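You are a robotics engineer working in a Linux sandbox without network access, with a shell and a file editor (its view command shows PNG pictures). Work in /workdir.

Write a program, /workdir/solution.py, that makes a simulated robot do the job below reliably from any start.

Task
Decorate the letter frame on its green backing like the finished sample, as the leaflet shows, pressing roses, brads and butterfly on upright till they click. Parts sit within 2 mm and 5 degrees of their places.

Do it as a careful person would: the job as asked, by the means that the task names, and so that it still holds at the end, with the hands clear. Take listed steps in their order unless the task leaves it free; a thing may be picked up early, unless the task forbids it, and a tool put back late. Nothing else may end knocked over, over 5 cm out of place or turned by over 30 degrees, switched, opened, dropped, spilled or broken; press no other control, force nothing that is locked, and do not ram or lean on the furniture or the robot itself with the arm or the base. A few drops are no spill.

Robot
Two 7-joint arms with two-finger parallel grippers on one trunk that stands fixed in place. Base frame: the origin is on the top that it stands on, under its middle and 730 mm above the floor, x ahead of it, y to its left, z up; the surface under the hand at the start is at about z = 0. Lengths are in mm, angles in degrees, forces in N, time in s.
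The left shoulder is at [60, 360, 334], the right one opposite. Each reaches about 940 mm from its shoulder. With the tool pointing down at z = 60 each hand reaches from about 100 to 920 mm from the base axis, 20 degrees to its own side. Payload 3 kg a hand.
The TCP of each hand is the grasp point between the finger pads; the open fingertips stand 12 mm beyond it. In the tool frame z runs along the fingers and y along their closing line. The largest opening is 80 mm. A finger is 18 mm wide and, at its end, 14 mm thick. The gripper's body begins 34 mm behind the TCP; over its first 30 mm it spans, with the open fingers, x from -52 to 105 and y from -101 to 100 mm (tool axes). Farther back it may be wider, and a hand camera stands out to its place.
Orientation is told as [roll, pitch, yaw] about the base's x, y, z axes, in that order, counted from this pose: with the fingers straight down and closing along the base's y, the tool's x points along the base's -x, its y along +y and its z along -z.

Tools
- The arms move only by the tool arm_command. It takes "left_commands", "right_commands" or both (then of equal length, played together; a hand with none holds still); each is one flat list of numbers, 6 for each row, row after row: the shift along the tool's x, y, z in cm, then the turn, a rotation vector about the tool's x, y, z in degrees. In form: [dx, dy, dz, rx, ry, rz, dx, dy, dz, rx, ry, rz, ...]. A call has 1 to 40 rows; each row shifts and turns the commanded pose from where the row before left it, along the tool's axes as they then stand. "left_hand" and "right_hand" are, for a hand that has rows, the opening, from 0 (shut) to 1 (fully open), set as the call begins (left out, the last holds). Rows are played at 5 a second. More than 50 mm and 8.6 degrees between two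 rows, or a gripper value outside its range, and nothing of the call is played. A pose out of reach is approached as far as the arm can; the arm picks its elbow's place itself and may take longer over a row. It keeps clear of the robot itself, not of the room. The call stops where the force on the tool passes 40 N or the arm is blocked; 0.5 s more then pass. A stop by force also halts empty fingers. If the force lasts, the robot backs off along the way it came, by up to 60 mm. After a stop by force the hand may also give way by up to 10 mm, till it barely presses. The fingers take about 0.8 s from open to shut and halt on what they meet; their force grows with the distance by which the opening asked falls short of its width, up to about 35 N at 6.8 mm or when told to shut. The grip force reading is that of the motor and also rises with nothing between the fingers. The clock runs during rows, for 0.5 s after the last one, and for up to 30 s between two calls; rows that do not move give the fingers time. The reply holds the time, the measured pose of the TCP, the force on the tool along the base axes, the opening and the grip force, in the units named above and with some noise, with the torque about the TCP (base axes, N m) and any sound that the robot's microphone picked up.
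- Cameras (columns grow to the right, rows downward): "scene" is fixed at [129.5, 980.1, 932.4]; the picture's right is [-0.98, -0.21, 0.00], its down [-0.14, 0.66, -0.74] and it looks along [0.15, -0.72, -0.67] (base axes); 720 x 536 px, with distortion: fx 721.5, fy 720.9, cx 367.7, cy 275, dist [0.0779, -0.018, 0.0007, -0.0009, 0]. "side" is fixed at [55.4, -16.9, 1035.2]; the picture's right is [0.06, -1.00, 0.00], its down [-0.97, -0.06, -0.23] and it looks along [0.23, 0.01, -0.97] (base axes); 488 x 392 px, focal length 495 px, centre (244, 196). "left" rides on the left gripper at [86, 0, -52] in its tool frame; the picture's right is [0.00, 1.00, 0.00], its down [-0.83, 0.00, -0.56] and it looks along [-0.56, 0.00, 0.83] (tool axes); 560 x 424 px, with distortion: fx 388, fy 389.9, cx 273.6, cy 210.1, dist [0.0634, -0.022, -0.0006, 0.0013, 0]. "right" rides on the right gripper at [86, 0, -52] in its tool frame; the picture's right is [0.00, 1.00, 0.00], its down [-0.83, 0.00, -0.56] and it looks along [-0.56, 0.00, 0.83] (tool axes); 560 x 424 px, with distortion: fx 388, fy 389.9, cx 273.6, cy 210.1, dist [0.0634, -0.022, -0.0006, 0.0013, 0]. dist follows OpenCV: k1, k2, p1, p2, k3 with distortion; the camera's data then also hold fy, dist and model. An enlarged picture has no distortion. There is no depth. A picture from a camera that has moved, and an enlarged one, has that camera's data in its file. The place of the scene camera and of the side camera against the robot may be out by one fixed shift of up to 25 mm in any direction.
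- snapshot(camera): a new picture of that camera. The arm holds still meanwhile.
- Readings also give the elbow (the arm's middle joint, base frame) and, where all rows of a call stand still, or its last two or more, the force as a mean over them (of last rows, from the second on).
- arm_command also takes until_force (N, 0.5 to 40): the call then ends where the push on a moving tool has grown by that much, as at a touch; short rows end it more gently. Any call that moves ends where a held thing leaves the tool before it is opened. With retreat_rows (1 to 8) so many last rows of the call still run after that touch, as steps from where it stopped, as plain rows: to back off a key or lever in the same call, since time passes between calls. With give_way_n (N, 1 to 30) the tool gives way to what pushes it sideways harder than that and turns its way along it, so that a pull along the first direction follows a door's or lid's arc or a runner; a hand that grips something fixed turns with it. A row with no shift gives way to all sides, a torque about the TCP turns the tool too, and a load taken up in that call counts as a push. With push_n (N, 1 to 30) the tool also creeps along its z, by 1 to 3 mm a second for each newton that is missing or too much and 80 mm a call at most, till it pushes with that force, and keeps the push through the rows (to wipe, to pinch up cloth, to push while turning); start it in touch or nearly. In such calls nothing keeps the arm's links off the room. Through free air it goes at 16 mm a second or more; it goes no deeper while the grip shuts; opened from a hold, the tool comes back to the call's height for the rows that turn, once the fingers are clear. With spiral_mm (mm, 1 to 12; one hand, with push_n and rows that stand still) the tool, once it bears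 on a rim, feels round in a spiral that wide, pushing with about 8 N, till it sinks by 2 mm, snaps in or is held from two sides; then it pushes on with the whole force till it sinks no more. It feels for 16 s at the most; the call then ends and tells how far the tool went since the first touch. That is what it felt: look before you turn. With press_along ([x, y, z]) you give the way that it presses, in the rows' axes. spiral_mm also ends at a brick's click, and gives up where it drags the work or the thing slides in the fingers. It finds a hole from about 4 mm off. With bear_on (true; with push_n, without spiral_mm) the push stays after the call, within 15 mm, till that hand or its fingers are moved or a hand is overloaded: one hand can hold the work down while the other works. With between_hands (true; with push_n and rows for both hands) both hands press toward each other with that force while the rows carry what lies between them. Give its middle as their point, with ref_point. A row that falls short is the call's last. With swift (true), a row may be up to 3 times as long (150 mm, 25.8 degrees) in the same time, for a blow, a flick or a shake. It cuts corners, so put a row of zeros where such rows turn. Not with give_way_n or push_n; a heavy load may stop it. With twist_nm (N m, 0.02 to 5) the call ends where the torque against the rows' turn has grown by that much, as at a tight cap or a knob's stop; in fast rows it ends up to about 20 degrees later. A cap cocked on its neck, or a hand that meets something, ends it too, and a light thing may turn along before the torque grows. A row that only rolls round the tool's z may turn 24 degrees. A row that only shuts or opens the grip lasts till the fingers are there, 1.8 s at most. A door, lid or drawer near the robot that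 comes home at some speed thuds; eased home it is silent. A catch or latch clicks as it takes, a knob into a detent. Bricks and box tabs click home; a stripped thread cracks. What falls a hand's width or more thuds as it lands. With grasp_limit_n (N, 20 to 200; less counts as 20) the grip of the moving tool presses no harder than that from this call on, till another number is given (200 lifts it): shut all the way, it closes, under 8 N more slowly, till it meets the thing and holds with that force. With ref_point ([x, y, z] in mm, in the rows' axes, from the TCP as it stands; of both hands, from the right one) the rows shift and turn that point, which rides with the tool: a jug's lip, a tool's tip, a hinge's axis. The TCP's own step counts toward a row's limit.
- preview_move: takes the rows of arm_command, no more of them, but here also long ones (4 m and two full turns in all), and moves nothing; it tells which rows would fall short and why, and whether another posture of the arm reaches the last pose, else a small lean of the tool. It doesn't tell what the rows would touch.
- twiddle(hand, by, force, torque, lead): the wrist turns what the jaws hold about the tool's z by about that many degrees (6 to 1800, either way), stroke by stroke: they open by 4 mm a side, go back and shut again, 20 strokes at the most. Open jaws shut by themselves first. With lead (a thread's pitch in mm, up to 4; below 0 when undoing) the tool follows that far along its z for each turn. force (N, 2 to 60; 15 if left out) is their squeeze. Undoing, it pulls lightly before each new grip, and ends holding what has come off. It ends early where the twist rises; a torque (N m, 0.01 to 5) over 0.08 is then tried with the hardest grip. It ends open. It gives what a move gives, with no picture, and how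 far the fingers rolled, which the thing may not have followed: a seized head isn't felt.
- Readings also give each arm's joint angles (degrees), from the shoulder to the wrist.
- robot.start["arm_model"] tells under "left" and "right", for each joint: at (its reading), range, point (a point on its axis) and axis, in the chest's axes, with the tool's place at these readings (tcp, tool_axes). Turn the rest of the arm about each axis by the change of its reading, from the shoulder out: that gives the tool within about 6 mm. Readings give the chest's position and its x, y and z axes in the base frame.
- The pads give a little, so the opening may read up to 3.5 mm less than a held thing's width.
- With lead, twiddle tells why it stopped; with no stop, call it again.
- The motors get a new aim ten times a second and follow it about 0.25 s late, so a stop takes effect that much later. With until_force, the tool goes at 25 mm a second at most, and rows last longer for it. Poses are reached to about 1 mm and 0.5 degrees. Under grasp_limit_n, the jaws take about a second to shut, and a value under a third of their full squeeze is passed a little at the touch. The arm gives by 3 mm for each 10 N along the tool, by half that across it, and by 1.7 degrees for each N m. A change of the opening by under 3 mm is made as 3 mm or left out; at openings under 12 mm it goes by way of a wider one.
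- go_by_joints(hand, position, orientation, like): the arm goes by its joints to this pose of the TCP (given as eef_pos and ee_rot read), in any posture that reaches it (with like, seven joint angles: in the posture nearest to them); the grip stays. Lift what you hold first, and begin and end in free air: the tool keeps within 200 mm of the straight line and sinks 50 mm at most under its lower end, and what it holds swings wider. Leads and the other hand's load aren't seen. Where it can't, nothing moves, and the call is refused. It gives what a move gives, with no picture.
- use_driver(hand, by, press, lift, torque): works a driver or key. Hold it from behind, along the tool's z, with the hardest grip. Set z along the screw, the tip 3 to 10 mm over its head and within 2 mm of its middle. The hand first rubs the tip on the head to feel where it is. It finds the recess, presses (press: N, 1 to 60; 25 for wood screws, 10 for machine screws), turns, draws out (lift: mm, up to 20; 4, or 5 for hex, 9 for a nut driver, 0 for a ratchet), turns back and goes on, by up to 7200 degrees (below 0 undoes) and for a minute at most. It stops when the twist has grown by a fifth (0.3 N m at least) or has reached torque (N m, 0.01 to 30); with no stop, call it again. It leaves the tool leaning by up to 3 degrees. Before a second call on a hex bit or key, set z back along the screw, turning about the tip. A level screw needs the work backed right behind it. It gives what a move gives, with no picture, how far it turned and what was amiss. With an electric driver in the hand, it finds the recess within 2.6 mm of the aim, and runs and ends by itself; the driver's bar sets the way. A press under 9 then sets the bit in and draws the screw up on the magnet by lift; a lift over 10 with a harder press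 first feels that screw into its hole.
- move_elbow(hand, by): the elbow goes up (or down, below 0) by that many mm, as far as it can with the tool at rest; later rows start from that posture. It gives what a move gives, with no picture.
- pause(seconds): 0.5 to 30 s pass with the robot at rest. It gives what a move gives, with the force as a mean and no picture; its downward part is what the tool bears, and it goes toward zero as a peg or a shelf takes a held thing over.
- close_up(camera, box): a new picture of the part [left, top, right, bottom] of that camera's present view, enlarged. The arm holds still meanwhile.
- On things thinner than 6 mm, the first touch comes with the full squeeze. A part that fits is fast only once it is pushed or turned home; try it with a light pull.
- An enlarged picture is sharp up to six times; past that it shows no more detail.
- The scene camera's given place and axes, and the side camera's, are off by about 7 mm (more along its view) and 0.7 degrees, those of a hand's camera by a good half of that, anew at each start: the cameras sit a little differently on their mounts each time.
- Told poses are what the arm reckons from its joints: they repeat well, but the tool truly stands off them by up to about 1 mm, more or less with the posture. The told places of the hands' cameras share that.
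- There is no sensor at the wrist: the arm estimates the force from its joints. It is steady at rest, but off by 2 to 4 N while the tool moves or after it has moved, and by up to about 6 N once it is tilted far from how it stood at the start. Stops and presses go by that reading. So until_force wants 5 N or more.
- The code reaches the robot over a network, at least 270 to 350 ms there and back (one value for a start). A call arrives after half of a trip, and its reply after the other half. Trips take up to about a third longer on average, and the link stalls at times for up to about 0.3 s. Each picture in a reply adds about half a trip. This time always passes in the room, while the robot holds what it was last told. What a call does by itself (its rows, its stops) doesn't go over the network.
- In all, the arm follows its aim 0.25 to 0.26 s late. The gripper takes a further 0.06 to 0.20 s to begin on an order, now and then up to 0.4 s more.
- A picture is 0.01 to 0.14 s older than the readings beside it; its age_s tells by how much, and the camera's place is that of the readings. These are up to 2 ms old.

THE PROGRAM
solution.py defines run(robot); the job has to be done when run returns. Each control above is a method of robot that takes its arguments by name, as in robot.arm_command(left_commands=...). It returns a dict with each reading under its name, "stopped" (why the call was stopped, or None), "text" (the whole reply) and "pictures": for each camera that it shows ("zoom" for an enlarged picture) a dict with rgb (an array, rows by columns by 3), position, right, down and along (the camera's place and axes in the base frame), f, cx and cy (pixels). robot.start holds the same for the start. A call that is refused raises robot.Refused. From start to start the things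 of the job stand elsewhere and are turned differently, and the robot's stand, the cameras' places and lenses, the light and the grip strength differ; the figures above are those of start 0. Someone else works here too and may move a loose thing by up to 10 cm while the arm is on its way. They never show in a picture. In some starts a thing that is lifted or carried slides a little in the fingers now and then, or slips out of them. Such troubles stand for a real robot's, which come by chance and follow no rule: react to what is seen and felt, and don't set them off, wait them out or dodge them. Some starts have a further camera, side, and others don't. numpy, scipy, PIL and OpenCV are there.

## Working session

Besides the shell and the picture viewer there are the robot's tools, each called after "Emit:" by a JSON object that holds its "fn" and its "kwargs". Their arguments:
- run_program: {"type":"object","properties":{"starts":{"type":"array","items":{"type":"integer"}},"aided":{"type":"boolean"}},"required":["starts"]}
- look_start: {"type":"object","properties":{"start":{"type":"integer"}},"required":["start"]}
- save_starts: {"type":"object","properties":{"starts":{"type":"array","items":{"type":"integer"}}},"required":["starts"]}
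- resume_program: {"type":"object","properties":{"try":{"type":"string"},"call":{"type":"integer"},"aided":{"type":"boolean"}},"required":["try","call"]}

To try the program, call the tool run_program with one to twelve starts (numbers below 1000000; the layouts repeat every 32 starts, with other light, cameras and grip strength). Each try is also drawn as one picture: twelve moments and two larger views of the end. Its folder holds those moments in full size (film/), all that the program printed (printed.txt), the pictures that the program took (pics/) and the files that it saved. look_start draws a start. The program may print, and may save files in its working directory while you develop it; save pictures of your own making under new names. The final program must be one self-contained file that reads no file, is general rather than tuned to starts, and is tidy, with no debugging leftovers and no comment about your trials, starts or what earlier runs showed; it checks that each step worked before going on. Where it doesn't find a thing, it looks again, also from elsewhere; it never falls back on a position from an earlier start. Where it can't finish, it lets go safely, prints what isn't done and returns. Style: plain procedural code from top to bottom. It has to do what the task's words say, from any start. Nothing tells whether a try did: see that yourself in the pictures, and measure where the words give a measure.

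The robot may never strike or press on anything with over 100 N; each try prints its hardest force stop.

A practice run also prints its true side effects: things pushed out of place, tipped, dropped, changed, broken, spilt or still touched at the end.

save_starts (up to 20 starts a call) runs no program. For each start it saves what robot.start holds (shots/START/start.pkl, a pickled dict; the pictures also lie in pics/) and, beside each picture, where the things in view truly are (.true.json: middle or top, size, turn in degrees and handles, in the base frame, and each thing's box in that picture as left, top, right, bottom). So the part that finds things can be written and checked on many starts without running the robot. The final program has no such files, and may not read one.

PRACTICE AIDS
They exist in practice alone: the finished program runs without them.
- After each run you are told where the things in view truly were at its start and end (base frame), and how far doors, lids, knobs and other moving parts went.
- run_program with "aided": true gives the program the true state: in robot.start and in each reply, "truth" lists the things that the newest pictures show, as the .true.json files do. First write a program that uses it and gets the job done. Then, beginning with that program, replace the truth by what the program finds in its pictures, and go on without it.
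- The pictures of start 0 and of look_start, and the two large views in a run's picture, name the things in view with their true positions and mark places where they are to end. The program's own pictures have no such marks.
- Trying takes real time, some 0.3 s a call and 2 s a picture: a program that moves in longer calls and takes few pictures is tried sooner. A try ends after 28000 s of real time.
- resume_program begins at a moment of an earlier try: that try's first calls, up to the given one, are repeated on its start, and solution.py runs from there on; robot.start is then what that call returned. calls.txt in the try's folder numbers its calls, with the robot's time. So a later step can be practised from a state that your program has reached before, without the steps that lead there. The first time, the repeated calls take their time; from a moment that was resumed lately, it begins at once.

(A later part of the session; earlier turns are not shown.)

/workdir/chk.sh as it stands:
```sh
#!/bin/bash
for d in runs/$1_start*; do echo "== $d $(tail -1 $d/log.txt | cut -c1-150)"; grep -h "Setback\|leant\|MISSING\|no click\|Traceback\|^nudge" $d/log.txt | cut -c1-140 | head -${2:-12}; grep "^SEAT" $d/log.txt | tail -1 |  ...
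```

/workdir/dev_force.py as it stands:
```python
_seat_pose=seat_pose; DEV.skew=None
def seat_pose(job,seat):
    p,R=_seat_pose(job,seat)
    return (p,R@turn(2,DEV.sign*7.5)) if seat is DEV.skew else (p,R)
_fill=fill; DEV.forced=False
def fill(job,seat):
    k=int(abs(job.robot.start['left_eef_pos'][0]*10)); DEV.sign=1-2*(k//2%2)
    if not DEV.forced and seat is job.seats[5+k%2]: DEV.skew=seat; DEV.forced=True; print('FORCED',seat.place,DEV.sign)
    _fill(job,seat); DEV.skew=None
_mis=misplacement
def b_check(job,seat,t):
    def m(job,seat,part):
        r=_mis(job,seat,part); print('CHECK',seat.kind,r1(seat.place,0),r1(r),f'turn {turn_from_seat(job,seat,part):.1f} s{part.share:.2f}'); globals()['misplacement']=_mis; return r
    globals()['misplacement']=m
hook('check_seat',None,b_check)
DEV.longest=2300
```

Emit:
{"fn": "run_program", "kwargs": {"starts": [325,346,323,350,327,332,336,338,340,342,344,348]}}

```text
start 325: the program ran to its end; ended at 1214 s after 717 calls; force stops 0; side effects: none; picture: runs/040_start325/film.png
truly, at the start (base frame, mm): crackled frame middle [401.0, 289.0, 17.0], turned -176.0 degrees; dotted letter middle [435.0, -177.0, 13.0], turned 7.0 degrees; curled swirl middle [302.0, -249.0, 11.0], turned 48.0 degrees; long swirl middle [469.0, -328.0, 11.0], turned -36.0 degrees; leaf collar middle [349.0, -162.0, 10.0], turned -175.0 degrees; leaf collar middle [200.0, -87.0, 10.0], turned 178.0 degrees; cream frame rose middle [276.0, -137.0, 16.0], turned 63.0 degrees; pink frame rose middle [292.0, -354.0, 16.0], turned -76.0 degrees; teal frame rose middle [220.0, -155.0, 15.0], turned -90.0 degrees; teal frame rose middle [240.0, -319.0, 15.0], turned 94.0 degrees; teal frame rose middle [396.0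, -381.0, 11.0], turned -24.0 degrees; bronze butterfly middle [213.0, 346.0, 13.0], turned -97.0 degrees; brass letter brad middle [179.0, -165.0, 12.0], turned -1.0 degrees; steel letter brad middle [164.0, -26.0, 10.0], turned -41.0 degrees; steel letter brad middle [343.0, 131.0, 12.0], turned -88.0 degrees; pearl brad middle [171.0, 19.0, 14.0], turned 63.0 degrees
truly, at the end (base frame, mm): crackled frame middle [351.0, -5.0, 25.0], turned -90.0 degrees; dotted letter middle [354.0, -5.0, 21.0], turned -90.0 degrees; curled swirl middle [421.0, 57.0, 27.0], turned -90.0 degrees; long swirl middle [290.0, -68.0, 27.0], turned -90.0 degrees; leaf collar middle [389.0, -66.0, 26.0], turned -161.0 degrees; leaf collar middle [324.0, 56.0, 26.0], turned 127.0 degrees; cream frame rose middle [325.0, 55.0, 41.0], turned -91.0 degrees; pink frame rose middle [391.0, -65.0, 40.0], turned -90.0 degrees; teal frame rose middle [346.0, -68.0, 31.0], turned -90.0 degrees; teal frame rose middle [372.0, 57.0, 31.0], turned -90.0 degrees; teal frame rose middle [273.0, 50.0, 31.0], turned -90.0 degrees; bronze butterfly middle [433.0, -5.0, 29.0], turned -90.0 degrees; brass letter brad middle [276.0, 15.0, 28.0], turned -91.0 degrees; steel letter brad middle [276.0, -33.0, 28.0], turned -92.0 degrees; steel letter brad middle [276.0, -9.0, 28.0], turned -91.0 degrees; pearl brad middle [440.0, -52.0, 30.0], turned -55.0 degrees

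start 346: the program ran to its end; ended at 1462 s after 819 calls; force stops 0; side effects: none; picture: runs/040_start346/film.png
truly, at the start (base frame, mm): crackled frame middle [360.0, 448.0, 17.0], turned -86.0 degrees; dotted letter middle [418.0, -70.0, 13.0], turned -98.0 degrees; curled swirl middle [293.0, -85.0, 11.0], turned -66.0 degrees; long swirl middle [466.0, -225.0, 11.0], turned -27.0 degrees; leaf collar middle [185.0, -280.0, 5.0], turned -5.0 degrees; leaf collar middle [159.0, -117.0, 5.0], turned 20.0 degrees; cream frame rose middle [265.0, -179.0, 16.0], turned -10.0 degrees; pink frame rose middle [202.0, -29.0, 16.0], turned -172.0 degrees; teal frame rose middle [215.0, -191.0, 15.0], turned 116.0 degrees; teal frame rose middle [378.0, -286.0, 9.0], turned -88.0 degrees; teal frame rose middle [159.0, 45.0, 9.0], turned 87.0 degrees; bronze butterfly middle [180.0, 414.0, 13.0], turned -15.0 degrees; brass letter brad middle [237.0, 309.0, 12.0], turned -7.0 degrees; steel letter brad middle [203.0, 346.0, 12.0], turned -50.0 degrees; steel letter brad middle [413.0, 278.0, 12.0], turned -41.0 degrees; pearl brad middle [249.0, 222.0, 14.0], turned 37.0 degrees
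truly, at the end (base frame, mm): crackled frame middle [351.0, 96.0, 25.0], turned -90.0 degrees; dotted letter middle [354.0, 96.0, 21.0], turned -90.0 degrees; curled swirl middle [421.0, 158.0, 27.0], turned -90.0 degrees; long swirl middle [291.0, 33.0, 27.0], turned -90.0 degrees; leaf collar middle [326.0, 158.0, 26.0], turned 54.0 degrees; leaf collar middle [393.0, 36.0, 26.0], turned -18.0 degrees; cream frame rose middle [325.0, 156.0, 41.0], turned -90.0 degrees; pink frame rose middle [391.0, 36.0, 40.0], turned -90.0 degrees; teal frame rose middle [346.0, 33.0, 31.0], turned -90.0 degrees; teal frame rose middle [372.0, 158.0, 31.0], turned -90.0 degrees; teal frame rose middle [273.0, 151.0, 31.0], turned -90.0 degrees; bronze butterfly middle [433.0, 96.0, 29.0], turned -90.0 degrees; brass letter brad middle [276.0, 116.0, 28.0], turned -90.0 degrees; steel letter brad middle [276.0, 92.0, 28.0], turned -90.0 degrees; steel letter brad middle [276.0, 68.0, 28.0], turned -90.0 degrees; pearl brad middle [440.0, 49.0, 30.0], turned 96.0 degrees

start 323: the program ran to its end; ended at 1298 s after 760 calls; force stops 0; side effects: none; picture: runs/040_start323/film.png
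truly, at the start (base frame, mm): crackled frame middle [397.0, 343.0, 17.0], turned 64.0 degrees; dotted letter middle [418.0, -170.0, 13.0], turned -98.0 degrees; curled swirl middle [289.0, -168.0, 11.0], turned -9.0 degrees; long swirl middle [468.0, -373.0, 9.0], turned 17.0 degrees; leaf collar middle [289.0, 125.0, 10.0], turned 0.0 degrees; leaf collar middle [311.0, -257.0, 10.0], turned -65.0 degrees; cream frame rose middle [179.0, -274.0, 16.0], turned -149.0 degrees; pink frame rose middle [221.0, -337.0, 16.0], turned -5.0 degrees; teal frame rose middle [183.0, -146.0, 15.0], turned -11.0 degrees; teal frame rose middle [238.0, -237.0, 15.0], turned -155.0 degrees; teal frame rose middle [313.0, -378.0, 9.0], turned -91.0 degrees; bronze butterfly middle [177.0, 64.0, 13.0], turned 138.0 degrees; brass letter brad middle [364.0, 199.0, 12.0], turned 19.0 degrees; steel letter brad middle [209.0, -90.0, 12.0], turned 112.0 degrees; steel letter brad middle [448.0, 142.0, 12.0], turned 40.0 degrees; pearl brad middle [128.0, -38.0, 7.0], turned -119.0 degrees
truly, at the end (base frame, mm): crackled frame middle [350.0, -6.0, 25.0], turned -90.0 degrees; dotted letter middle [353.0, -6.0, 21.0], turned -90.0 degrees; curled swirl middle [420.0, 56.0, 27.0], turned -90.0 degrees; long swirl middle [289.0, -68.0, 27.0], turned -90.0 degrees; leaf collar middle [327.0, 54.0, 26.0], turned -17.0 degrees; leaf collar middle [390.0, -69.0, 26.0], turned -90.0 degrees; cream frame rose middle [324.0, 54.0, 41.0], turned -90.0 degrees; pink frame rose middle [390.0, -66.0, 40.0], turned -90.0 degrees; teal frame rose middle [272.0, 49.0, 31.0], turned -90.0 degrees; teal frame rose middle [345.0, -69.0, 31.0], turned -90.0 degrees; teal frame rose middle [371.0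, 56.0, 31.0], turned -90.0 degrees; bronze butterfly middle [432.0, -6.0, 29.0], turned -90.0 degrees; brass letter brad middle [275.0, 14.0, 28.0], turned -91.0 degrees; steel letter brad middle [275.0, -10.0, 28.0], turned -94.0 degrees; steel letter brad middle [275.0, -34.0, 28.0], turned -92.0 degrees; pearl brad middle [428.0, -76.0, 30.0], turned -114.0 degrees

start 350: the program ran to its end; ended at 1396 s after 771 calls; force stops 1, the hardest at 40 N; side effects: none; picture: runs/040_start350/film.png
truly, at the start (base frame, mm): crackled frame middle [385.0, 431.0, 17.0], turned -19.0 degrees; dotted letter middle [418.0, -70.0, 13.0], turned -98.0 degrees; curled swirl middle [436.0, -149.0, 11.0], turned -78.0 degrees; long swirl middle [471.0, -230.0, 11.0], turned 165.0 degrees; leaf collar middle [277.0, -130.0, 10.0], turned -39.0 degrees; leaf collar middle [338.0, -223.0, 10.0], turned 99.0 degrees; cream frame rose middle [201.0, -193.0, 16.0], turned -164.0 degrees; pink frame rose middle [172.0, -20.0, 16.0], turned 103.0 degrees; teal frame rose middle [171.0, 60.0, 15.0], turned -120.0 degrees; teal frame rose middle [179.0, -83.0, 15.0], turned -33.0 degrees; teal frame rose middle [195.0, -254.0, 15.0], turned -170.0 degrees; bronze butterfly middle [222.0, 379.0, 13.0], turned -164.0 degrees; brass letter brad middle [263.0, 225.0, 12.0], turned 125.0 degrees; steel letter brad middle [156.0, 211.0, 6.0], turned -174.0 degrees; pearl brad middle [445.0, 208.0, 14.0], turned -149.0 degrees; pearl brad middle [224.0, 220.0, 14.0], turned 2.0 degrees
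truly, at the end (base frame, mm): crackled frame middle [351.0, 96.0, 25.0], turned -90.0 degrees; dotted letter middle [353.0, 96.0, 21.0], turned -90.0 degrees; curled swirl middle [421.0, 158.0, 27.0], turned -90.0 degrees; long swirl middle [290.0, 33.0, 27.0], turned -90.0 degrees; leaf collar middle [328.0, 155.0, 26.0], turned -18.0 degrees; leaf collar middle [392.0, 38.0, 26.0], turned 54.0 degrees; cream frame rose middle [325.0, 156.0, 41.0], turned -92.0 degrees; pink frame rose middle [391.0, 36.0, 40.0], turned -90.0 degrees; teal frame rose middle [273.0, 151.0, 31.0], turned -91.0 degrees; teal frame rose middle [346.0, 33.0, 31.0], turned -90.0 degrees; teal frame rose middle [372.0, 158.0, 31.0], turned -90.0 degrees; bronze butterfly middle [432.0, 96.0, 29.0], turned -91.0 degrees; brass letter brad middle [276.0, 116.0, 28.0], turned -90.0 degrees; steel letter brad middle [276.0, 68.0, 28.0], turned -89.0 degrees; steel letter brad middle [276.0, 92.0, 28.0], turned -89.0 degrees; pearl brad middle [440.0, 49.0, 30.0], turned -172.0 degrees

start 327: the program ran to its end; ended at 1402 s after 772 calls; force stops 0; side effects: none; picture: runs/040_start327/film.png
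truly, at the start (base frame, mm): crackled frame middle [365.0, 452.0, 17.0], turned -33.0 degrees; dotted letter middle [418.0, -70.0, 13.0], turned -98.0 degrees; curled swirl middle [436.0, -149.0, 11.0], turned -78.0 degrees; long swirl middle [395.0, -244.0, 11.0], turned 165.0 degrees; leaf collar middle [293.0, -80.0, 10.0], turned -25.0 degrees; leaf collar middle [312.0, -200.0, 10.0], turned 47.0 degrees; cream frame rose middle [213.0, -169.0, 16.0], turned 106.0 degrees; pink frame rose middle [159.0, -273.0, 10.0], turned 112.0 degrees; teal frame rose middle [179.0, 82.0, 15.0], turned 69.0 degrees; teal frame rose middle [183.0, 23.0, 15.0], turned -46.0 degrees; teal frame rose middle [156.0, -98.0, 10.0], turned -26.0 degrees; bronze butterfly middle [180.0, 448.0, 13.0], turned -179.0 degrees; brass letter brad middle [185.0, -23.0, 12.0], turned -32.0 degrees; steel letter brad middle [204.0, 293.0, 12.0], turned -53.0 degrees; steel letter brad middle [214.0, 189.0, 12.0], turned 52.0 degrees; pearl brad middle [512.0, 76.0, 8.0], turned -160.0 degrees
truly, at the end (base frame, mm): crackled frame middle [350.0, 95.0, 25.0], turned -90.0 degrees; dotted letter middle [354.0, 95.0, 21.0], turned -90.0 degrees; curled swirl middle [421.0, 157.0, 27.0], turned -90.0 degrees; long swirl middle [290.0, 33.0, 27.0], turned -90.0 degrees; leaf collar middle [327.0, 155.0, 26.0], turned -18.0 degrees; leaf collar middle [389.0, 37.0, 26.0], turned 124.0 degrees; cream frame rose middle [324.0, 155.0, 41.0], turned -90.0 degrees; pink frame rose middle [390.0, 35.0, 40.0], turned -90.0 degrees; teal frame rose middle [345.0, 32.0, 31.0], turned -90.0 degrees; teal frame rose middle [371.0, 157.0, 31.0], turned -90.0 degrees; teal frame rose middle [272.0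, 150.0, 31.0], turned -90.0 degrees; bronze butterfly middle [432.0, 95.0, 29.0], turned -90.0 degrees; brass letter brad middle [275.0, 115.0, 28.0], turned -91.0 degrees; steel letter brad middle [275.0, 67.0, 28.0], turned -90.0 degrees; steel letter brad middle [275.0, 91.0, 28.0], turned -88.0 degrees; pearl brad middle [428.0, 25.0, 30.0], turned 71.0 degrees

start 332: the program ran to its end; ended at 1385 s after 804 calls; force stops 0; side effects: none; picture: runs/040_start332/film.png
truly, at the start (base frame, mm): crackled frame middle [408.0, 55.0, 17.0], turned -5.0 degrees; dotted letter middle [418.0, -370.0, 13.0], turned -98.0 degrees; curled swirl middle [436.0, -449.0, 11.0], turned -78.0 degrees; long swirl middle [428.0, -521.0, 11.0], turned -100.0 degrees; leaf collar middle [323.0, -550.0, 10.0], turned -122.0 degrees; leaf collar middle [311.0, -457.0, 10.0], turned -65.0 degrees; cream frame rose middle [182.0, -536.0, 16.0], turned -179.0 degrees; pink frame rose middle [184.0, -328.0, 16.0], turned 4.0 degrees; teal frame rose middle [377.0, -454.0, 15.0], turned 174.0 degrees; teal frame rose middle [160.0, -173.0, 9.0], turned 98.0 degrees; teal frame rose middle [220.0, -475.0, 15.0], turned 10.0 degrees; bronze butterfly middle [172.0, -66.0, 13.0], turned 167.0 degrees; brass letter brad middle [155.0, 102.0, 6.0], turned -142.0 degrees; steel letter brad middle [178.0, -227.0, 12.0], turned -12.0 degrees; steel letter brad middle [173.0, 167.0, 6.0], turned -14.0 degrees; pearl brad middle [185.0, -114.0, 14.0], turned 161.0 degrees
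truly, at the end (base frame, mm): crackled frame middle [351.0, -206.0, 25.0], turned -90.0 degrees; dotted letter middle [354.0, -206.0, 21.0], turned -90.0 degrees; curled swirl middle [421.0, -144.0, 27.0], turned -90.0 degrees; long swirl middle [290.0, -268.0, 27.0], turned -90.0 degrees; leaf collar middle [327.0, -147.0, 26.0], turned -18.0 degrees; leaf collar middle [391.0, -268.0, 26.0], turned -90.0 degrees; cream frame rose middle [325.0, -146.0, 41.0], turned -90.0 degrees; pink frame rose middle [391.0, -266.0, 40.0], turned -90.0 degrees; teal frame rose middle [273.0, -151.0, 31.0], turned -90.0 degrees; teal frame rose middle [372.0, -144.0, 31.0], turned -90.0 degrees; teal frame rose middle [346.0, -269.0, 31.0], turned -90.0 degrees; bronze butterfly middle [433.0, -206.0, 29.0], turned -90.0 degrees; brass letter brad middle [276.0, -186.0, 28.0], turned -91.0 degrees; steel letter brad middle [276.0, -234.0, 28.0], turned -89.0 degrees; steel letter brad middle [276.0, -210.0, 28.0], turned -87.0 degrees; pearl brad middle [429.0, -276.0, 30.0], turned 48.0 degrees

start 336: the program ran to its end; ended at 1317 s after 755 calls; force stops 0; side effects: none; picture: runs/040_start336/film.png
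truly, at the start (base frame, mm): crackled frame middle [370.0, 250.0, 17.0], turned -90.0 degrees; dotted letter middle [418.0, -170.0, 13.0], turned -98.0 degrees; curled swirl middle [436.0, -249.0, 11.0], turned -78.0 degrees; long swirl middle [428.0, -321.0, 11.0], turned -100.0 degrees; leaf collar middle [297.0, -148.0, 10.0], turned -81.0 degrees; leaf collar middle [288.0, -224.0, 10.0], turned 94.0 degrees; cream frame rose middle [299.0, -346.0, 16.0], turned -63.0 degrees; pink frame rose middle [214.0, -330.0, 16.0], turned -104.0 degrees; teal frame rose middle [211.0, 25.0, 15.0], turned -146.0 degrees; teal frame rose middle [349.0, -241.0, 15.0], turned -32.0 degrees; teal frame rose middle [159.0, -192.0, 9.0], turned 125.0 degrees; bronze butterfly middle [183.0, 331.0, 13.0], turned -56.0 degrees; brass letter brad middle [185.0, 101.0, 12.0], turned 121.0 degrees; steel letter brad middle [487.0, 136.0, 12.0], turned 80.0 degrees; steel letter brad middle [228.0, 130.0, 12.0], turned 107.0 degrees; pearl brad middle [245.0, 372.0, 7.0], turned -9.0 degrees
truly, at the end (base frame, mm): crackled frame middle [350.0, -5.0, 25.0], turned -90.0 degrees; dotted letter middle [354.0, -5.0, 21.0], turned -90.0 degrees; curled swirl middle [421.0, 57.0, 27.0], turned -90.0 degrees; long swirl middle [290.0, -67.0, 27.0], turned -90.0 degrees; leaf collar middle [393.0, -66.0, 26.0], turned -18.0 degrees; leaf collar middle [325.0, 57.0, 26.0], turned 54.0 degrees; cream frame rose middle [325.0, 55.0, 41.0], turned -90.0 degrees; pink frame rose middle [390.0, -65.0, 40.0], turned -90.0 degrees; teal frame rose middle [273.0, 50.0, 31.0], turned -90.0 degrees; teal frame rose middle [372.0, 57.0, 31.0], turned -90.0 degrees; teal frame rose middle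 [345.0, -68.0, 31.0], turned -90.0 degrees; bronze butterfly middle [432.0, -5.0, 29.0], turned -90.0 degrees; brass letter brad middle [275.0, 15.0, 28.0], turned -91.0 degrees; steel letter brad middle [275.0, -9.0, 28.0], turned -90.0 degrees; steel letter brad middle [275.0, -33.0, 28.0], turned -90.0 degrees; pearl brad middle [439.0, -52.0, 30.0], turned -173.0 degrees

start 338: the program ran to its end; ended at 1206 s after 695 calls; force stops 0; side effects: none; picture: runs/040_start338/film.png
truly, at the start (base frame, mm): crackled frame middle [370.0, 250.0, 17.0], turned -90.0 degrees; dotted letter middle [154.0, 55.0, 10.0], turned 107.0 degrees; curled swirl middle [405.0, -274.0, 11.0], turned -121.0 degrees; long swirl middle [421.0, -360.0, 9.0], turned -11.0 degrees; leaf collar middle [385.0, -171.0, 10.0], turned 176.0 degrees; leaf collar middle [311.0, -257.0, 10.0], turned -65.0 degrees; cream frame rose middle [172.0, -229.0, 16.0], turned 158.0 degrees; pink frame rose middle [208.0, -174.0, 16.0], turned 175.0 degrees; teal frame rose middle [480.0, -127.0, 15.0], turned -41.0 degrees; teal frame rose middle [190.0, -319.0, 15.0], turned -19.0 degrees; teal frame rose middle [214.0, -96.0, 15.0], turned -179.0 degrees; bronze butterfly middle [216.0, 303.0, 13.0], turned -76.0 degrees; brass letter brad middle [199.0, -49.0, 12.0], turned -39.0 degrees; steel letter brad middle [452.0, 123.0, 12.0], turned -110.0 degrees; steel letter brad middle [155.0, 280.0, 6.0], turned -149.0 degrees; pearl brad middle [229.0, 234.0, 14.0], turned 159.0 degrees
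truly, at the end (base frame, mm): crackled frame middle [350.0, -5.0, 25.0], turned -90.0 degrees; dotted letter middle [353.0, -5.0, 21.0], turned -90.0 degrees; curled swirl middle [420.0, 58.0, 27.0], turned -90.0 degrees; long swirl middle [289.0, -67.0, 27.0], turned -89.0 degrees; leaf collar middle [321.0, 55.0, 26.0], turned -162.0 degrees; leaf collar middle [393.0, -65.0, 26.0], turned -18.0 degrees; cream frame rose middle [324.0, 55.0, 41.0], turned -89.0 degrees; pink frame rose middle [390.0, -64.0, 40.0], turned -90.0 degrees; teal frame rose middle [345.0, -68.0, 31.0], turned -90.0 degrees; teal frame rose middle [371.0, 57.0, 31.0], turned -90.0 degrees; teal frame rose middle [272.0, 50.0, 31.0], turned -90.0 degrees; bronze butterfly middle [432.0, -4.0, 29.0], turned -90.0 degrees; brass letter brad middle [275.0, 15.0, 28.0], turned -89.0 degrees; steel letter brad middle [275.0, -33.0, 28.0], turned -91.0 degrees; steel letter brad middle [275.0, -9.0, 28.0], turned -89.0 degrees; pearl brad middle [428.0, -74.0, 30.0], turned 129.0 degrees

start 340: the program ran to its end; ended at 1321 s after 747 calls; force stops 0; side effects: none; picture: runs/040_start340/film.png
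truly, at the start (base frame, mm): crackled frame middle [346.0, 372.0, 17.0], turned -2.0 degrees; dotted letter middle [418.0, -70.0, 13.0], turned -98.0 degrees; curled swirl middle [389.0, -159.0, 11.0], turned 93.0 degrees; long swirl middle [456.0, -262.0, 9.0], turned 62.0 degrees; leaf collar middle [310.0, -72.0, 10.0], turned -90.0 degrees; leaf collar middle [295.0, -137.0, 10.0], turned -92.0 degrees; cream frame rose middle [221.0, -280.0, 12.0], turned -5.0 degrees; pink frame rose middle [217.0, -213.0, 16.0], turned -1.0 degrees; teal frame rose middle [462.0, -162.0, 15.0], turned 99.0 degrees; teal frame rose middle [162.0, -85.0, 10.0], turned 149.0 degrees; teal frame rose middle [189.0, -165.0, 15.0], turned 16.0 degrees; bronze butterfly middle [212.0, 428.0, 13.0], turned 110.0 degrees; brass letter brad middle [182.0, 183.0, 12.0], turned 166.0 degrees; steel letter brad middle [463.0, 303.0, 12.0], turned 34.0 degrees; steel letter brad middle [159.0, 432.0, 6.0], turned -3.0 degrees; pearl brad middle [430.0, 214.0, 14.0], turned 143.0 degrees
truly, at the end (base frame, mm): crackled frame middle [350.0, 95.0, 25.0], turned -90.0 degrees; dotted letter middle [354.0, 95.0, 21.0], turned -90.0 degrees; curled swirl middle [421.0, 158.0, 27.0], turned -90.0 degrees; long swirl middle [290.0, 33.0, 27.0], turned -90.0 degrees; leaf collar middle [326.0, 157.0, 26.0], turned 54.0 degrees; leaf collar middle [393.0, 34.0, 26.0], turned -18.0 degrees; cream frame rose middle [324.0, 155.0, 41.0], turned -90.0 degrees; pink frame rose middle [390.0, 35.0, 40.0], turned -90.0 degrees; teal frame rose middle [371.0, 157.0, 31.0], turned -90.0 degrees; teal frame rose middle [272.0, 150.0, 31.0], turned -91.0 degrees; teal frame rose middle [345.0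, 32.0, 31.0], turned -90.0 degrees; bronze butterfly middle [432.0, 96.0, 29.0], turned -90.0 degrees; brass letter brad middle [275.0, 115.0, 28.0], turned -88.0 degrees; steel letter brad middle [275.0, 67.0, 28.0], turned -91.0 degrees; steel letter brad middle [275.0, 91.0, 28.0], turned -91.0 degrees; pearl brad middle [428.0, 26.0, 30.0], turned 46.0 degrees

start 342: the program ran to its end; ended at 1527 s after 874 calls; force stops 0; side effects: none; picture: runs/040_start342/film.png
truly, at the start (base frame, mm): crackled frame middle [370.0, 250.0, 17.0], turned -90.0 degrees; dotted letter middle [418.0, -170.0, 13.0], turned -98.0 degrees; curled swirl middle [436.0, -249.0, 11.0], turned -78.0 degrees; long swirl middle [464.0, -366.0, 8.0], turned -171.0 degrees; leaf collar middle [318.0, -156.0, 10.0], turned 110.0 degrees; leaf collar middle [181.0, -90.0, 10.0], turned 147.0 degrees; cream frame rose middle [370.0, -314.0, 16.0], turned 81.0 degrees; pink frame rose middle [275.0, -241.0, 16.0], turned 68.0 degrees; teal frame rose middle [158.0, -191.0, 9.0], turned 16.0 degrees; teal frame rose middle [207.0, -322.0, 15.0], turned -162.0 degrees; teal frame rose middle [186.0, -379.0, 9.0], turned -19.0 degrees; bronze butterfly middle [219.0, 227.0, 13.0], turned 38.0 degrees; brass letter brad middle [261.0, -169.0, 12.0], turned 105.0 degrees; steel letter brad middle [474.0, 129.0, 12.0], turned 105.0 degrees; steel letter brad middle [159.0, 275.0, 6.0], turned -50.0 degrees; pearl brad middle [153.0, 25.0, 7.0], turned 80.0 degrees
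truly, at the end (base frame, mm): crackled frame middle [350.0, -4.0, 25.0], turned -90.0 degrees; dotted letter middle [353.0, -4.0, 21.0], turned -90.0 degrees; curled swirl middle [420.0, 58.0, 27.0], turned -90.0 degrees; long swirl middle [289.0, -66.0, 27.0], turned -90.0 degrees; leaf collar middle [389.0, -62.0, 26.0], turned 126.0 degrees; leaf collar middle [322.0, 58.0, 26.0], turned 125.0 degrees; cream frame rose middle [324.0, 56.0, 41.0], turned -90.0 degrees; pink frame rose middle [390.0, -64.0, 40.0], turned -90.0 degrees; teal frame rose middle [345.0, -67.0, 31.0], turned -90.0 degrees; teal frame rose middle [371.0, 58.0, 31.0], turned -90.0 degrees; teal frame rose middle [272.0, 51.0, 31.0], turned -90.0 degrees; bronze butterfly middle [432.0, -4.0, 29.0], turned -90.0 degrees; brass letter brad middle [275.0, 16.0, 28.0], turned -91.0 degrees; steel letter brad middle [275.0, -32.0, 28.0], turned -90.0 degrees; steel letter brad middle [275.0, -8.0, 28.0], turned -90.0 degrees; pearl brad middle [439.0, -51.0, 30.0], turned -159.0 degrees

start 344: the program ran to its end; ended at 1183 s after 401 calls; force stops 0; side effects: none; picture: runs/040_start344/film.png
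truly, at the start (base frame, mm): crackled frame middle [347.0, 368.0, 16.0], turned 19.0 degrees; dotted letter middle [460.0, -174.0, 13.0], turned -5.0 degrees; curled swirl middle [438.0, -272.0, 11.0], turned 82.0 degrees; long swirl middle [431.0, -361.0, 9.0], turned 65.0 degrees; leaf collar middle [197.0, -345.0, 10.0], turned 153.0 degrees; leaf collar middle [310.0, -206.0, 10.0], turned -3.0 degrees; cream frame rose middle [345.0, -325.0, 16.0], turned -90.0 degrees; pink frame rose middle [295.0, -138.0, 16.0], turned 41.0 degrees; teal frame rose middle [217.0, -219.0, 15.0], turned -6.0 degrees; teal frame rose middle [171.0, -132.0, 15.0], turned 49.0 degrees; teal frame rose middle [287.0, -327.0, 15.0], turned 173.0 degrees; bronze butterfly middle [176.0, 293.0, 13.0], turned 24.0 degrees; brass letter brad middle [229.0, 213.0, 12.0], turned 81.0 degrees; steel letter brad middle [475.0, 144.0, 12.0], turned 5.0 degrees; steel letter brad middle [140.0, -9.0, 6.0], turned -52.0 degrees; pearl brad middle [486.0, 63.0, 14.0], turned 76.0 degrees
truly, at the end (base frame, mm): crackled frame middle [350.0, -5.0, 25.0], turned -90.0 degrees; dotted letter middle [353.0, -5.0, 21.0], turned -90.0 degrees; curled swirl middle [420.0, 57.0, 27.0], turned -91.0 degrees; long swirl middle [289.0, -68.0, 27.0], turned -89.0 degrees; leaf collar middle [197.0, -345.0, 10.0], turned 153.0 degrees; leaf collar middle [310.0, -206.0, 10.0], turned -3.0 degrees; cream frame rose middle [345.0, -325.0, 16.0], turned -90.0 degrees; pink frame rose middle [295.0, -138.0, 16.0], turned 41.0 degrees; teal frame rose middle [217.0, -219.0, 15.0], turned -6.0 degrees; teal frame rose middle [171.0, -132.0, 15.0], turned 49.0 degrees; teal frame rose middle [287.0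, -327.0, 15.0], turned 173.0 degrees; bronze butterfly middle [161.0, 313.0, 8.0], turned 91.0 degrees; brass letter brad middle [229.0, 213.0, 12.0], turned 81.0 degrees; steel letter brad middle [475.0, 144.0, 12.0], turned 5.0 degrees; steel letter brad middle [140.0, -9.0, 6.0], turned -52.0 degrees; pearl brad middle [486.0, 63.0, 14.0], turned 76.0 degrees
ew=None
    ~~~~~^^^^^^^^^^
  File "solution.py", line 2354, in g
    r=f(*a,**k)
  File "solution.py", line 2354, in g
    r=f(*a,**k)
  File "solution.py", line 2279, in fill
    recover(job)
    ~~~~~~~^^^^^
  File "solution.py", line 2353, in g
    b=before(*a,**k) if before else None
      ~~~~~~^^^^^^^^
  File "solution.py", line 2404, in a_recover
    if DEV.setbacks>DEV.most or job.now['t']>DEV.longest: raise KeyboardInterrupt('too many setbacks')
                                                          ^^^^^^^^^^^^^^^^^^^^^^^^^^^^^^^^^^^^^^^^^^^^
KeyboardInterrupt: too many setbacks

start 348: the program ran to its end; ended at 1388 s after 776 calls; force stops 0; side effects: none; picture: runs/040_start348/film.png
truly, at the start (base frame, mm): crackled frame middle [360.0, 344.0, 17.0], turned 171.0 degrees; dotted letter middle [418.0, -170.0, 13.0], turned -98.0 degrees; curled swirl middle [457.0, -383.0, 5.0], turned -88.0 degrees; long swirl middle [338.0, -278.0, 11.0], turned 20.0 degrees; leaf collar middle [221.0, -309.0, 10.0], turned 36.0 degrees; leaf collar middle [285.0, -152.0, 10.0], turned 21.0 degrees; cream frame rose middle [156.0, -213.0, 12.0], turned -162.0 degrees; pink frame rose middle [312.0, -355.0, 16.0], turned 34.0 degrees; teal frame rose middle [361.0, -348.0, 15.0], turned 173.0 degrees; teal frame rose middle [199.0, -126.0, 15.0], turned -76.0 degrees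; teal frame rose middle [195.0, -81.0, 15.0], turned -68.0 degrees; bronze butterfly middle [200.0, 336.0, 13.0], turned 175.0 degrees; brass letter brad middle [156.0, -25.0, 9.0], turned -85.0 degrees; steel letter brad middle [176.0, 83.0, 12.0], turned -128.0 degrees; steel letter brad middle [203.0, 251.0, 12.0], turned -35.0 degrees; pearl brad middle [161.0, 159.0, 8.0], turned -131.0 degrees
truly, at the end (base frame, mm): crackled frame middle [351.0, -5.0, 25.0], turned -90.0 degrees; dotted letter middle [354.0, -5.0, 21.0], turned -90.0 degrees; curled swirl middle [421.0, 57.0, 27.0], turned -90.0 degrees; long swirl middle [291.0, -67.0, 27.0], turned -90.0 degrees; leaf collar middle [393.0, -62.0, 26.0], turned 54.0 degrees; leaf collar middle [327.0, 55.0, 26.0], turned -18.0 degrees; cream frame rose middle [325.0, 55.0, 41.0], turned -91.0 degrees; pink frame rose middle [391.0, -65.0, 40.0], turned -90.0 degrees; teal frame rose middle [273.0, 50.0, 31.0], turned -89.0 degrees; teal frame rose middle [372.0, 57.0, 31.0], turned -90.0 degrees; teal frame rose middle [346.0, -68.0, 31.0], turned -90.0 degrees; bronze butterfly middle [433.0, -5.0, 29.0], turned -90.0 degrees; brass letter brad middle [276.0, 15.0, 28.0], turned -89.0 degrees; steel letter brad middle [276.0, -9.0, 28.0], turned -90.0 degrees; steel letter brad middle [276.0, -33.0, 28.0], turned -91.0 degrees; pearl brad middle [440.0, -52.0, 30.0], turned -96.0 degrees
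```

```bash
cd /workdir; ./chk.sh 040 | cut -c1-220; grep -h "FORCED\|CHECK" runs/040_start3{25,46,23,50,27,32}/log.txt
```

```text
== runs/040_start323 All parts are in place.
Setback: the collar has missed its peg
Setback: the pearl does not show as it should
 t 1281.6
== runs/040_start325 All parts are in place.
Setback: the letter does not show as it should
 t 1196.7
== runs/040_start327 All parts are in place.
Setback: the collar has missed its peg
Setback: the collar has slipped out of the fingers
Setback: the fingers did not get down to the pearl
Setback: the fingers did not get down to the pearl
 t 1375.8
== runs/040_start332 All parts are in place.
Setback: the frame does not show as it should
 t 1368.5
== runs/040_start336 All parts are in place.
Setback: the letter has slipped out of the fingers
Setback: the letter does not show as it should
Setback: the pearl has slipped out of the fingers
Setback: the pearl has slid in the fingers
 t 1299.0
== runs/040_start338 All parts are in place.
Setback: the collar has missed its peg
 t 1184.0
== runs/040_start340 All parts are in place.
Setback: the fingers did not close on the letter as they should
Setback: the letter is not where it was seen
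 t 1295.3
== runs/040_start342 All parts are in place.
Setback: the collar has missed its peg
Setback: the collar has missed its peg
Setback: there is no settled way to grip the pearl
Setback: the pearl is not where it was seen
Setback: the teal rose has slipped out of the fingers
 t 1504.4
== runs/040_start344 
Setback: the frame has slipped out of the fingers
Setback: the fingers did not get down to the frame
Setback: the fingers did not close on the frame as they should
Setback: the frame does not sit on its pegs
Setback: the fingers did not close on the butterfly as they should
Setback: the fingers did not get down to the butterfly
nudge butterfly [160.7,314.0,-1.6] yaw 91.5 tilt 1.4 right [171.8,297.7,21.5] [171.7,252.7,21.5] o 80 yaw 0 lean 49 cost 79.8
nudge butterfly [160.2,313.9,-0.3] yaw 91.6 tilt 5.6 right [172.0,297.6,21.5] [171.8,252.6,21.5] o 80 yaw 0 lean 49 cost 74.0
Setback: the fingers did not get down to the butterfly
nudge butterfly [159.6,313.2,-0.7] yaw 91.6 tilt 5.0 right [171.2,296.9,18.8] [171.1,251.9,18.8] o 80 yaw 0 lean 49 cost 65.3
nudge butterfly [160.3,314.1,-0.4] yaw 91.7 tilt 4.4 right [171.9,297.8,21.5] [171.8,252.8,21.5] o 80 yaw 0 lean 49 cost 74.6
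nudge butterfly [160.4,314.0,-1.2] yaw 91.5 tilt 2.9 right [171.8,297.6,18.8] [171.6,252.6,18.8] o 80 yaw 0 lean 49 cost 60.3
 t 517.4
== runs/040_start346 All parts are in place.
Setback: the letter does not show as it should
nudge pearl [165.3,303.5,2.2] yaw -14.1 tilt 36.5 right [157.6,275.1,22.7] [145.9,231.7,22.7] o 80 yaw -15 lean 54 cost 40.3
nudge pearl [165.5,303.6,2.4] yaw -19.3 tilt 37.0 right [157.8,275.5,22.7] [146.1,232.1,22.7] o 80 yaw -15 lean 54 cost 40.2
 t 1435.9
== runs/040_start348 All parts are in place.
Setback: the collar has missed its peg
 t 1363.3
== runs/040_start350 All parts are in place.
Setback: the butterfly is not where it was seen
Setback: the butterfly has slipped out of the fingers
Setback: the collar does not show as it should
 t 1370.5
FORCED [-60. -26.   8.] -1
CHECK collar [60.0,40.0,8.0] [0.5,0.6,1.0] turn 1.0 s0.81
CHECK collar [-60.0,-26.0,8.0] [0.9,0.5,7.5] turn -7.5 s0.86
CHECK curled swirl [-65.0,70.0,8.0] [0.3,1.6,0.2] turn 0.2 s0.84
CHECK long swirl [65.0,-60.0,8.0] [0.4,0.7,0.1] turn 0.1 s0.84
CHECK letter [0.0,0.0,0.0] [0.6,0.5,0.4] turn 0.4 s0.79
FORCED [60. 40.  8.] 1
CHECK collar [60.0,40.0,8.0] [0.5,0.4,8.1] turn 8.1 s0.84
CHECK collar [-60.0,-26.0,8.0] [0.2,0.6,0.2] turn 0.2 s0.83
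CHECK curled swirl [-65.0,70.0,8.0] [0.4,1.3,0.3] turn -0.3 s0.83
CHECK long swirl [65.0,-60.0,8.0] [0.6,1.9,0.1] turn -0.1 s0.82
CHECK letter [0.0,0.0,0.0] [0.2,0.9,0.2] turn 0.2 s0.76
FORCED [60. 40.  8.] -1
CHECK collar [60.0,40.0,8.0] [0.2,0.8,7.2] turn -7.2 s0.87
CHECK collar [-60.0,-26.0,8.0] [0.9,0.8,1.0] turn 1.0 s0.86
CHECK curled swirl [-65.0,70.0,8.0] [0.2,1.6,0.5] turn -0.5 s0.85
CHECK long swirl [65.0,-60.0,8.0] [0.3,0.9,0.1] turn -0.1 s0.82
CHECK letter [0.0,0.0,0.0] [0.5,1.0,0.3] turn -0.3 s0.80
FORCED [-60. -26.   8.] 1
CHECK collar [60.0,40.0,8.0] [0.7,0.4,0.0] turn -0.0 s0.86
CHECK collar [-60.0,-26.0,8.0] [0.9,0.7,7.7] turn 7.7 s0.87
CHECK curled swirl [-65.0,70.0,8.0] [0.1,1.0,0.2] turn 0.2 s0.84
CHECK long swirl [65.0,-60.0,8.0] [0.3,1.9,0.5] turn 0.5 s0.81
CHECK letter [0.0,0.0,0.0] [0.5,0.3,0.2] turn 0.2 s0.79
FORCED [-60. -26.   8.] -1
CHECK collar [60.0,40.0,8.0] [0.2,0.7,2.3] turn -2.3 s0.82
CHECK collar [-60.0,-26.0,8.0] [0.4,0.9,5.6] turn -5.6 s0.83
CHECK curled swirl [-65.0,70.0,8.0] [0.7,0.8,0.4] turn -0.4 s0.80
CHECK long swirl [65.0,-60.0,8.0] [0.6,1.2,0.3] turn 0.3 s0.79
CHECK letter [0.0,0.0,0.0] [0.7,0.5,0.3] turn 0.3 s0.77
FORCED [60. 40.  8.] 1
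CHECK collar [60.0,40.0,8.0] [0.3,0.5,7.1] turn 7.1 s0.86
CHECK collar [-60.0,-26.0,8.0] [0.6,0.3,0.5] turn -0.5 s0.86
CHECK curled swirl [-65.0,70.0,8.0] [0.3,0.8,0.1] turn 0.1 s0.86
CHECK long swirl [65.0,-60.0,8.0] [0.4,1.7,0.1] turn -0.1 s0.76
CHECK letter [0.0,0.0,0.0] [0.4,0.7,0.3] turn 0.3 s0.76
```

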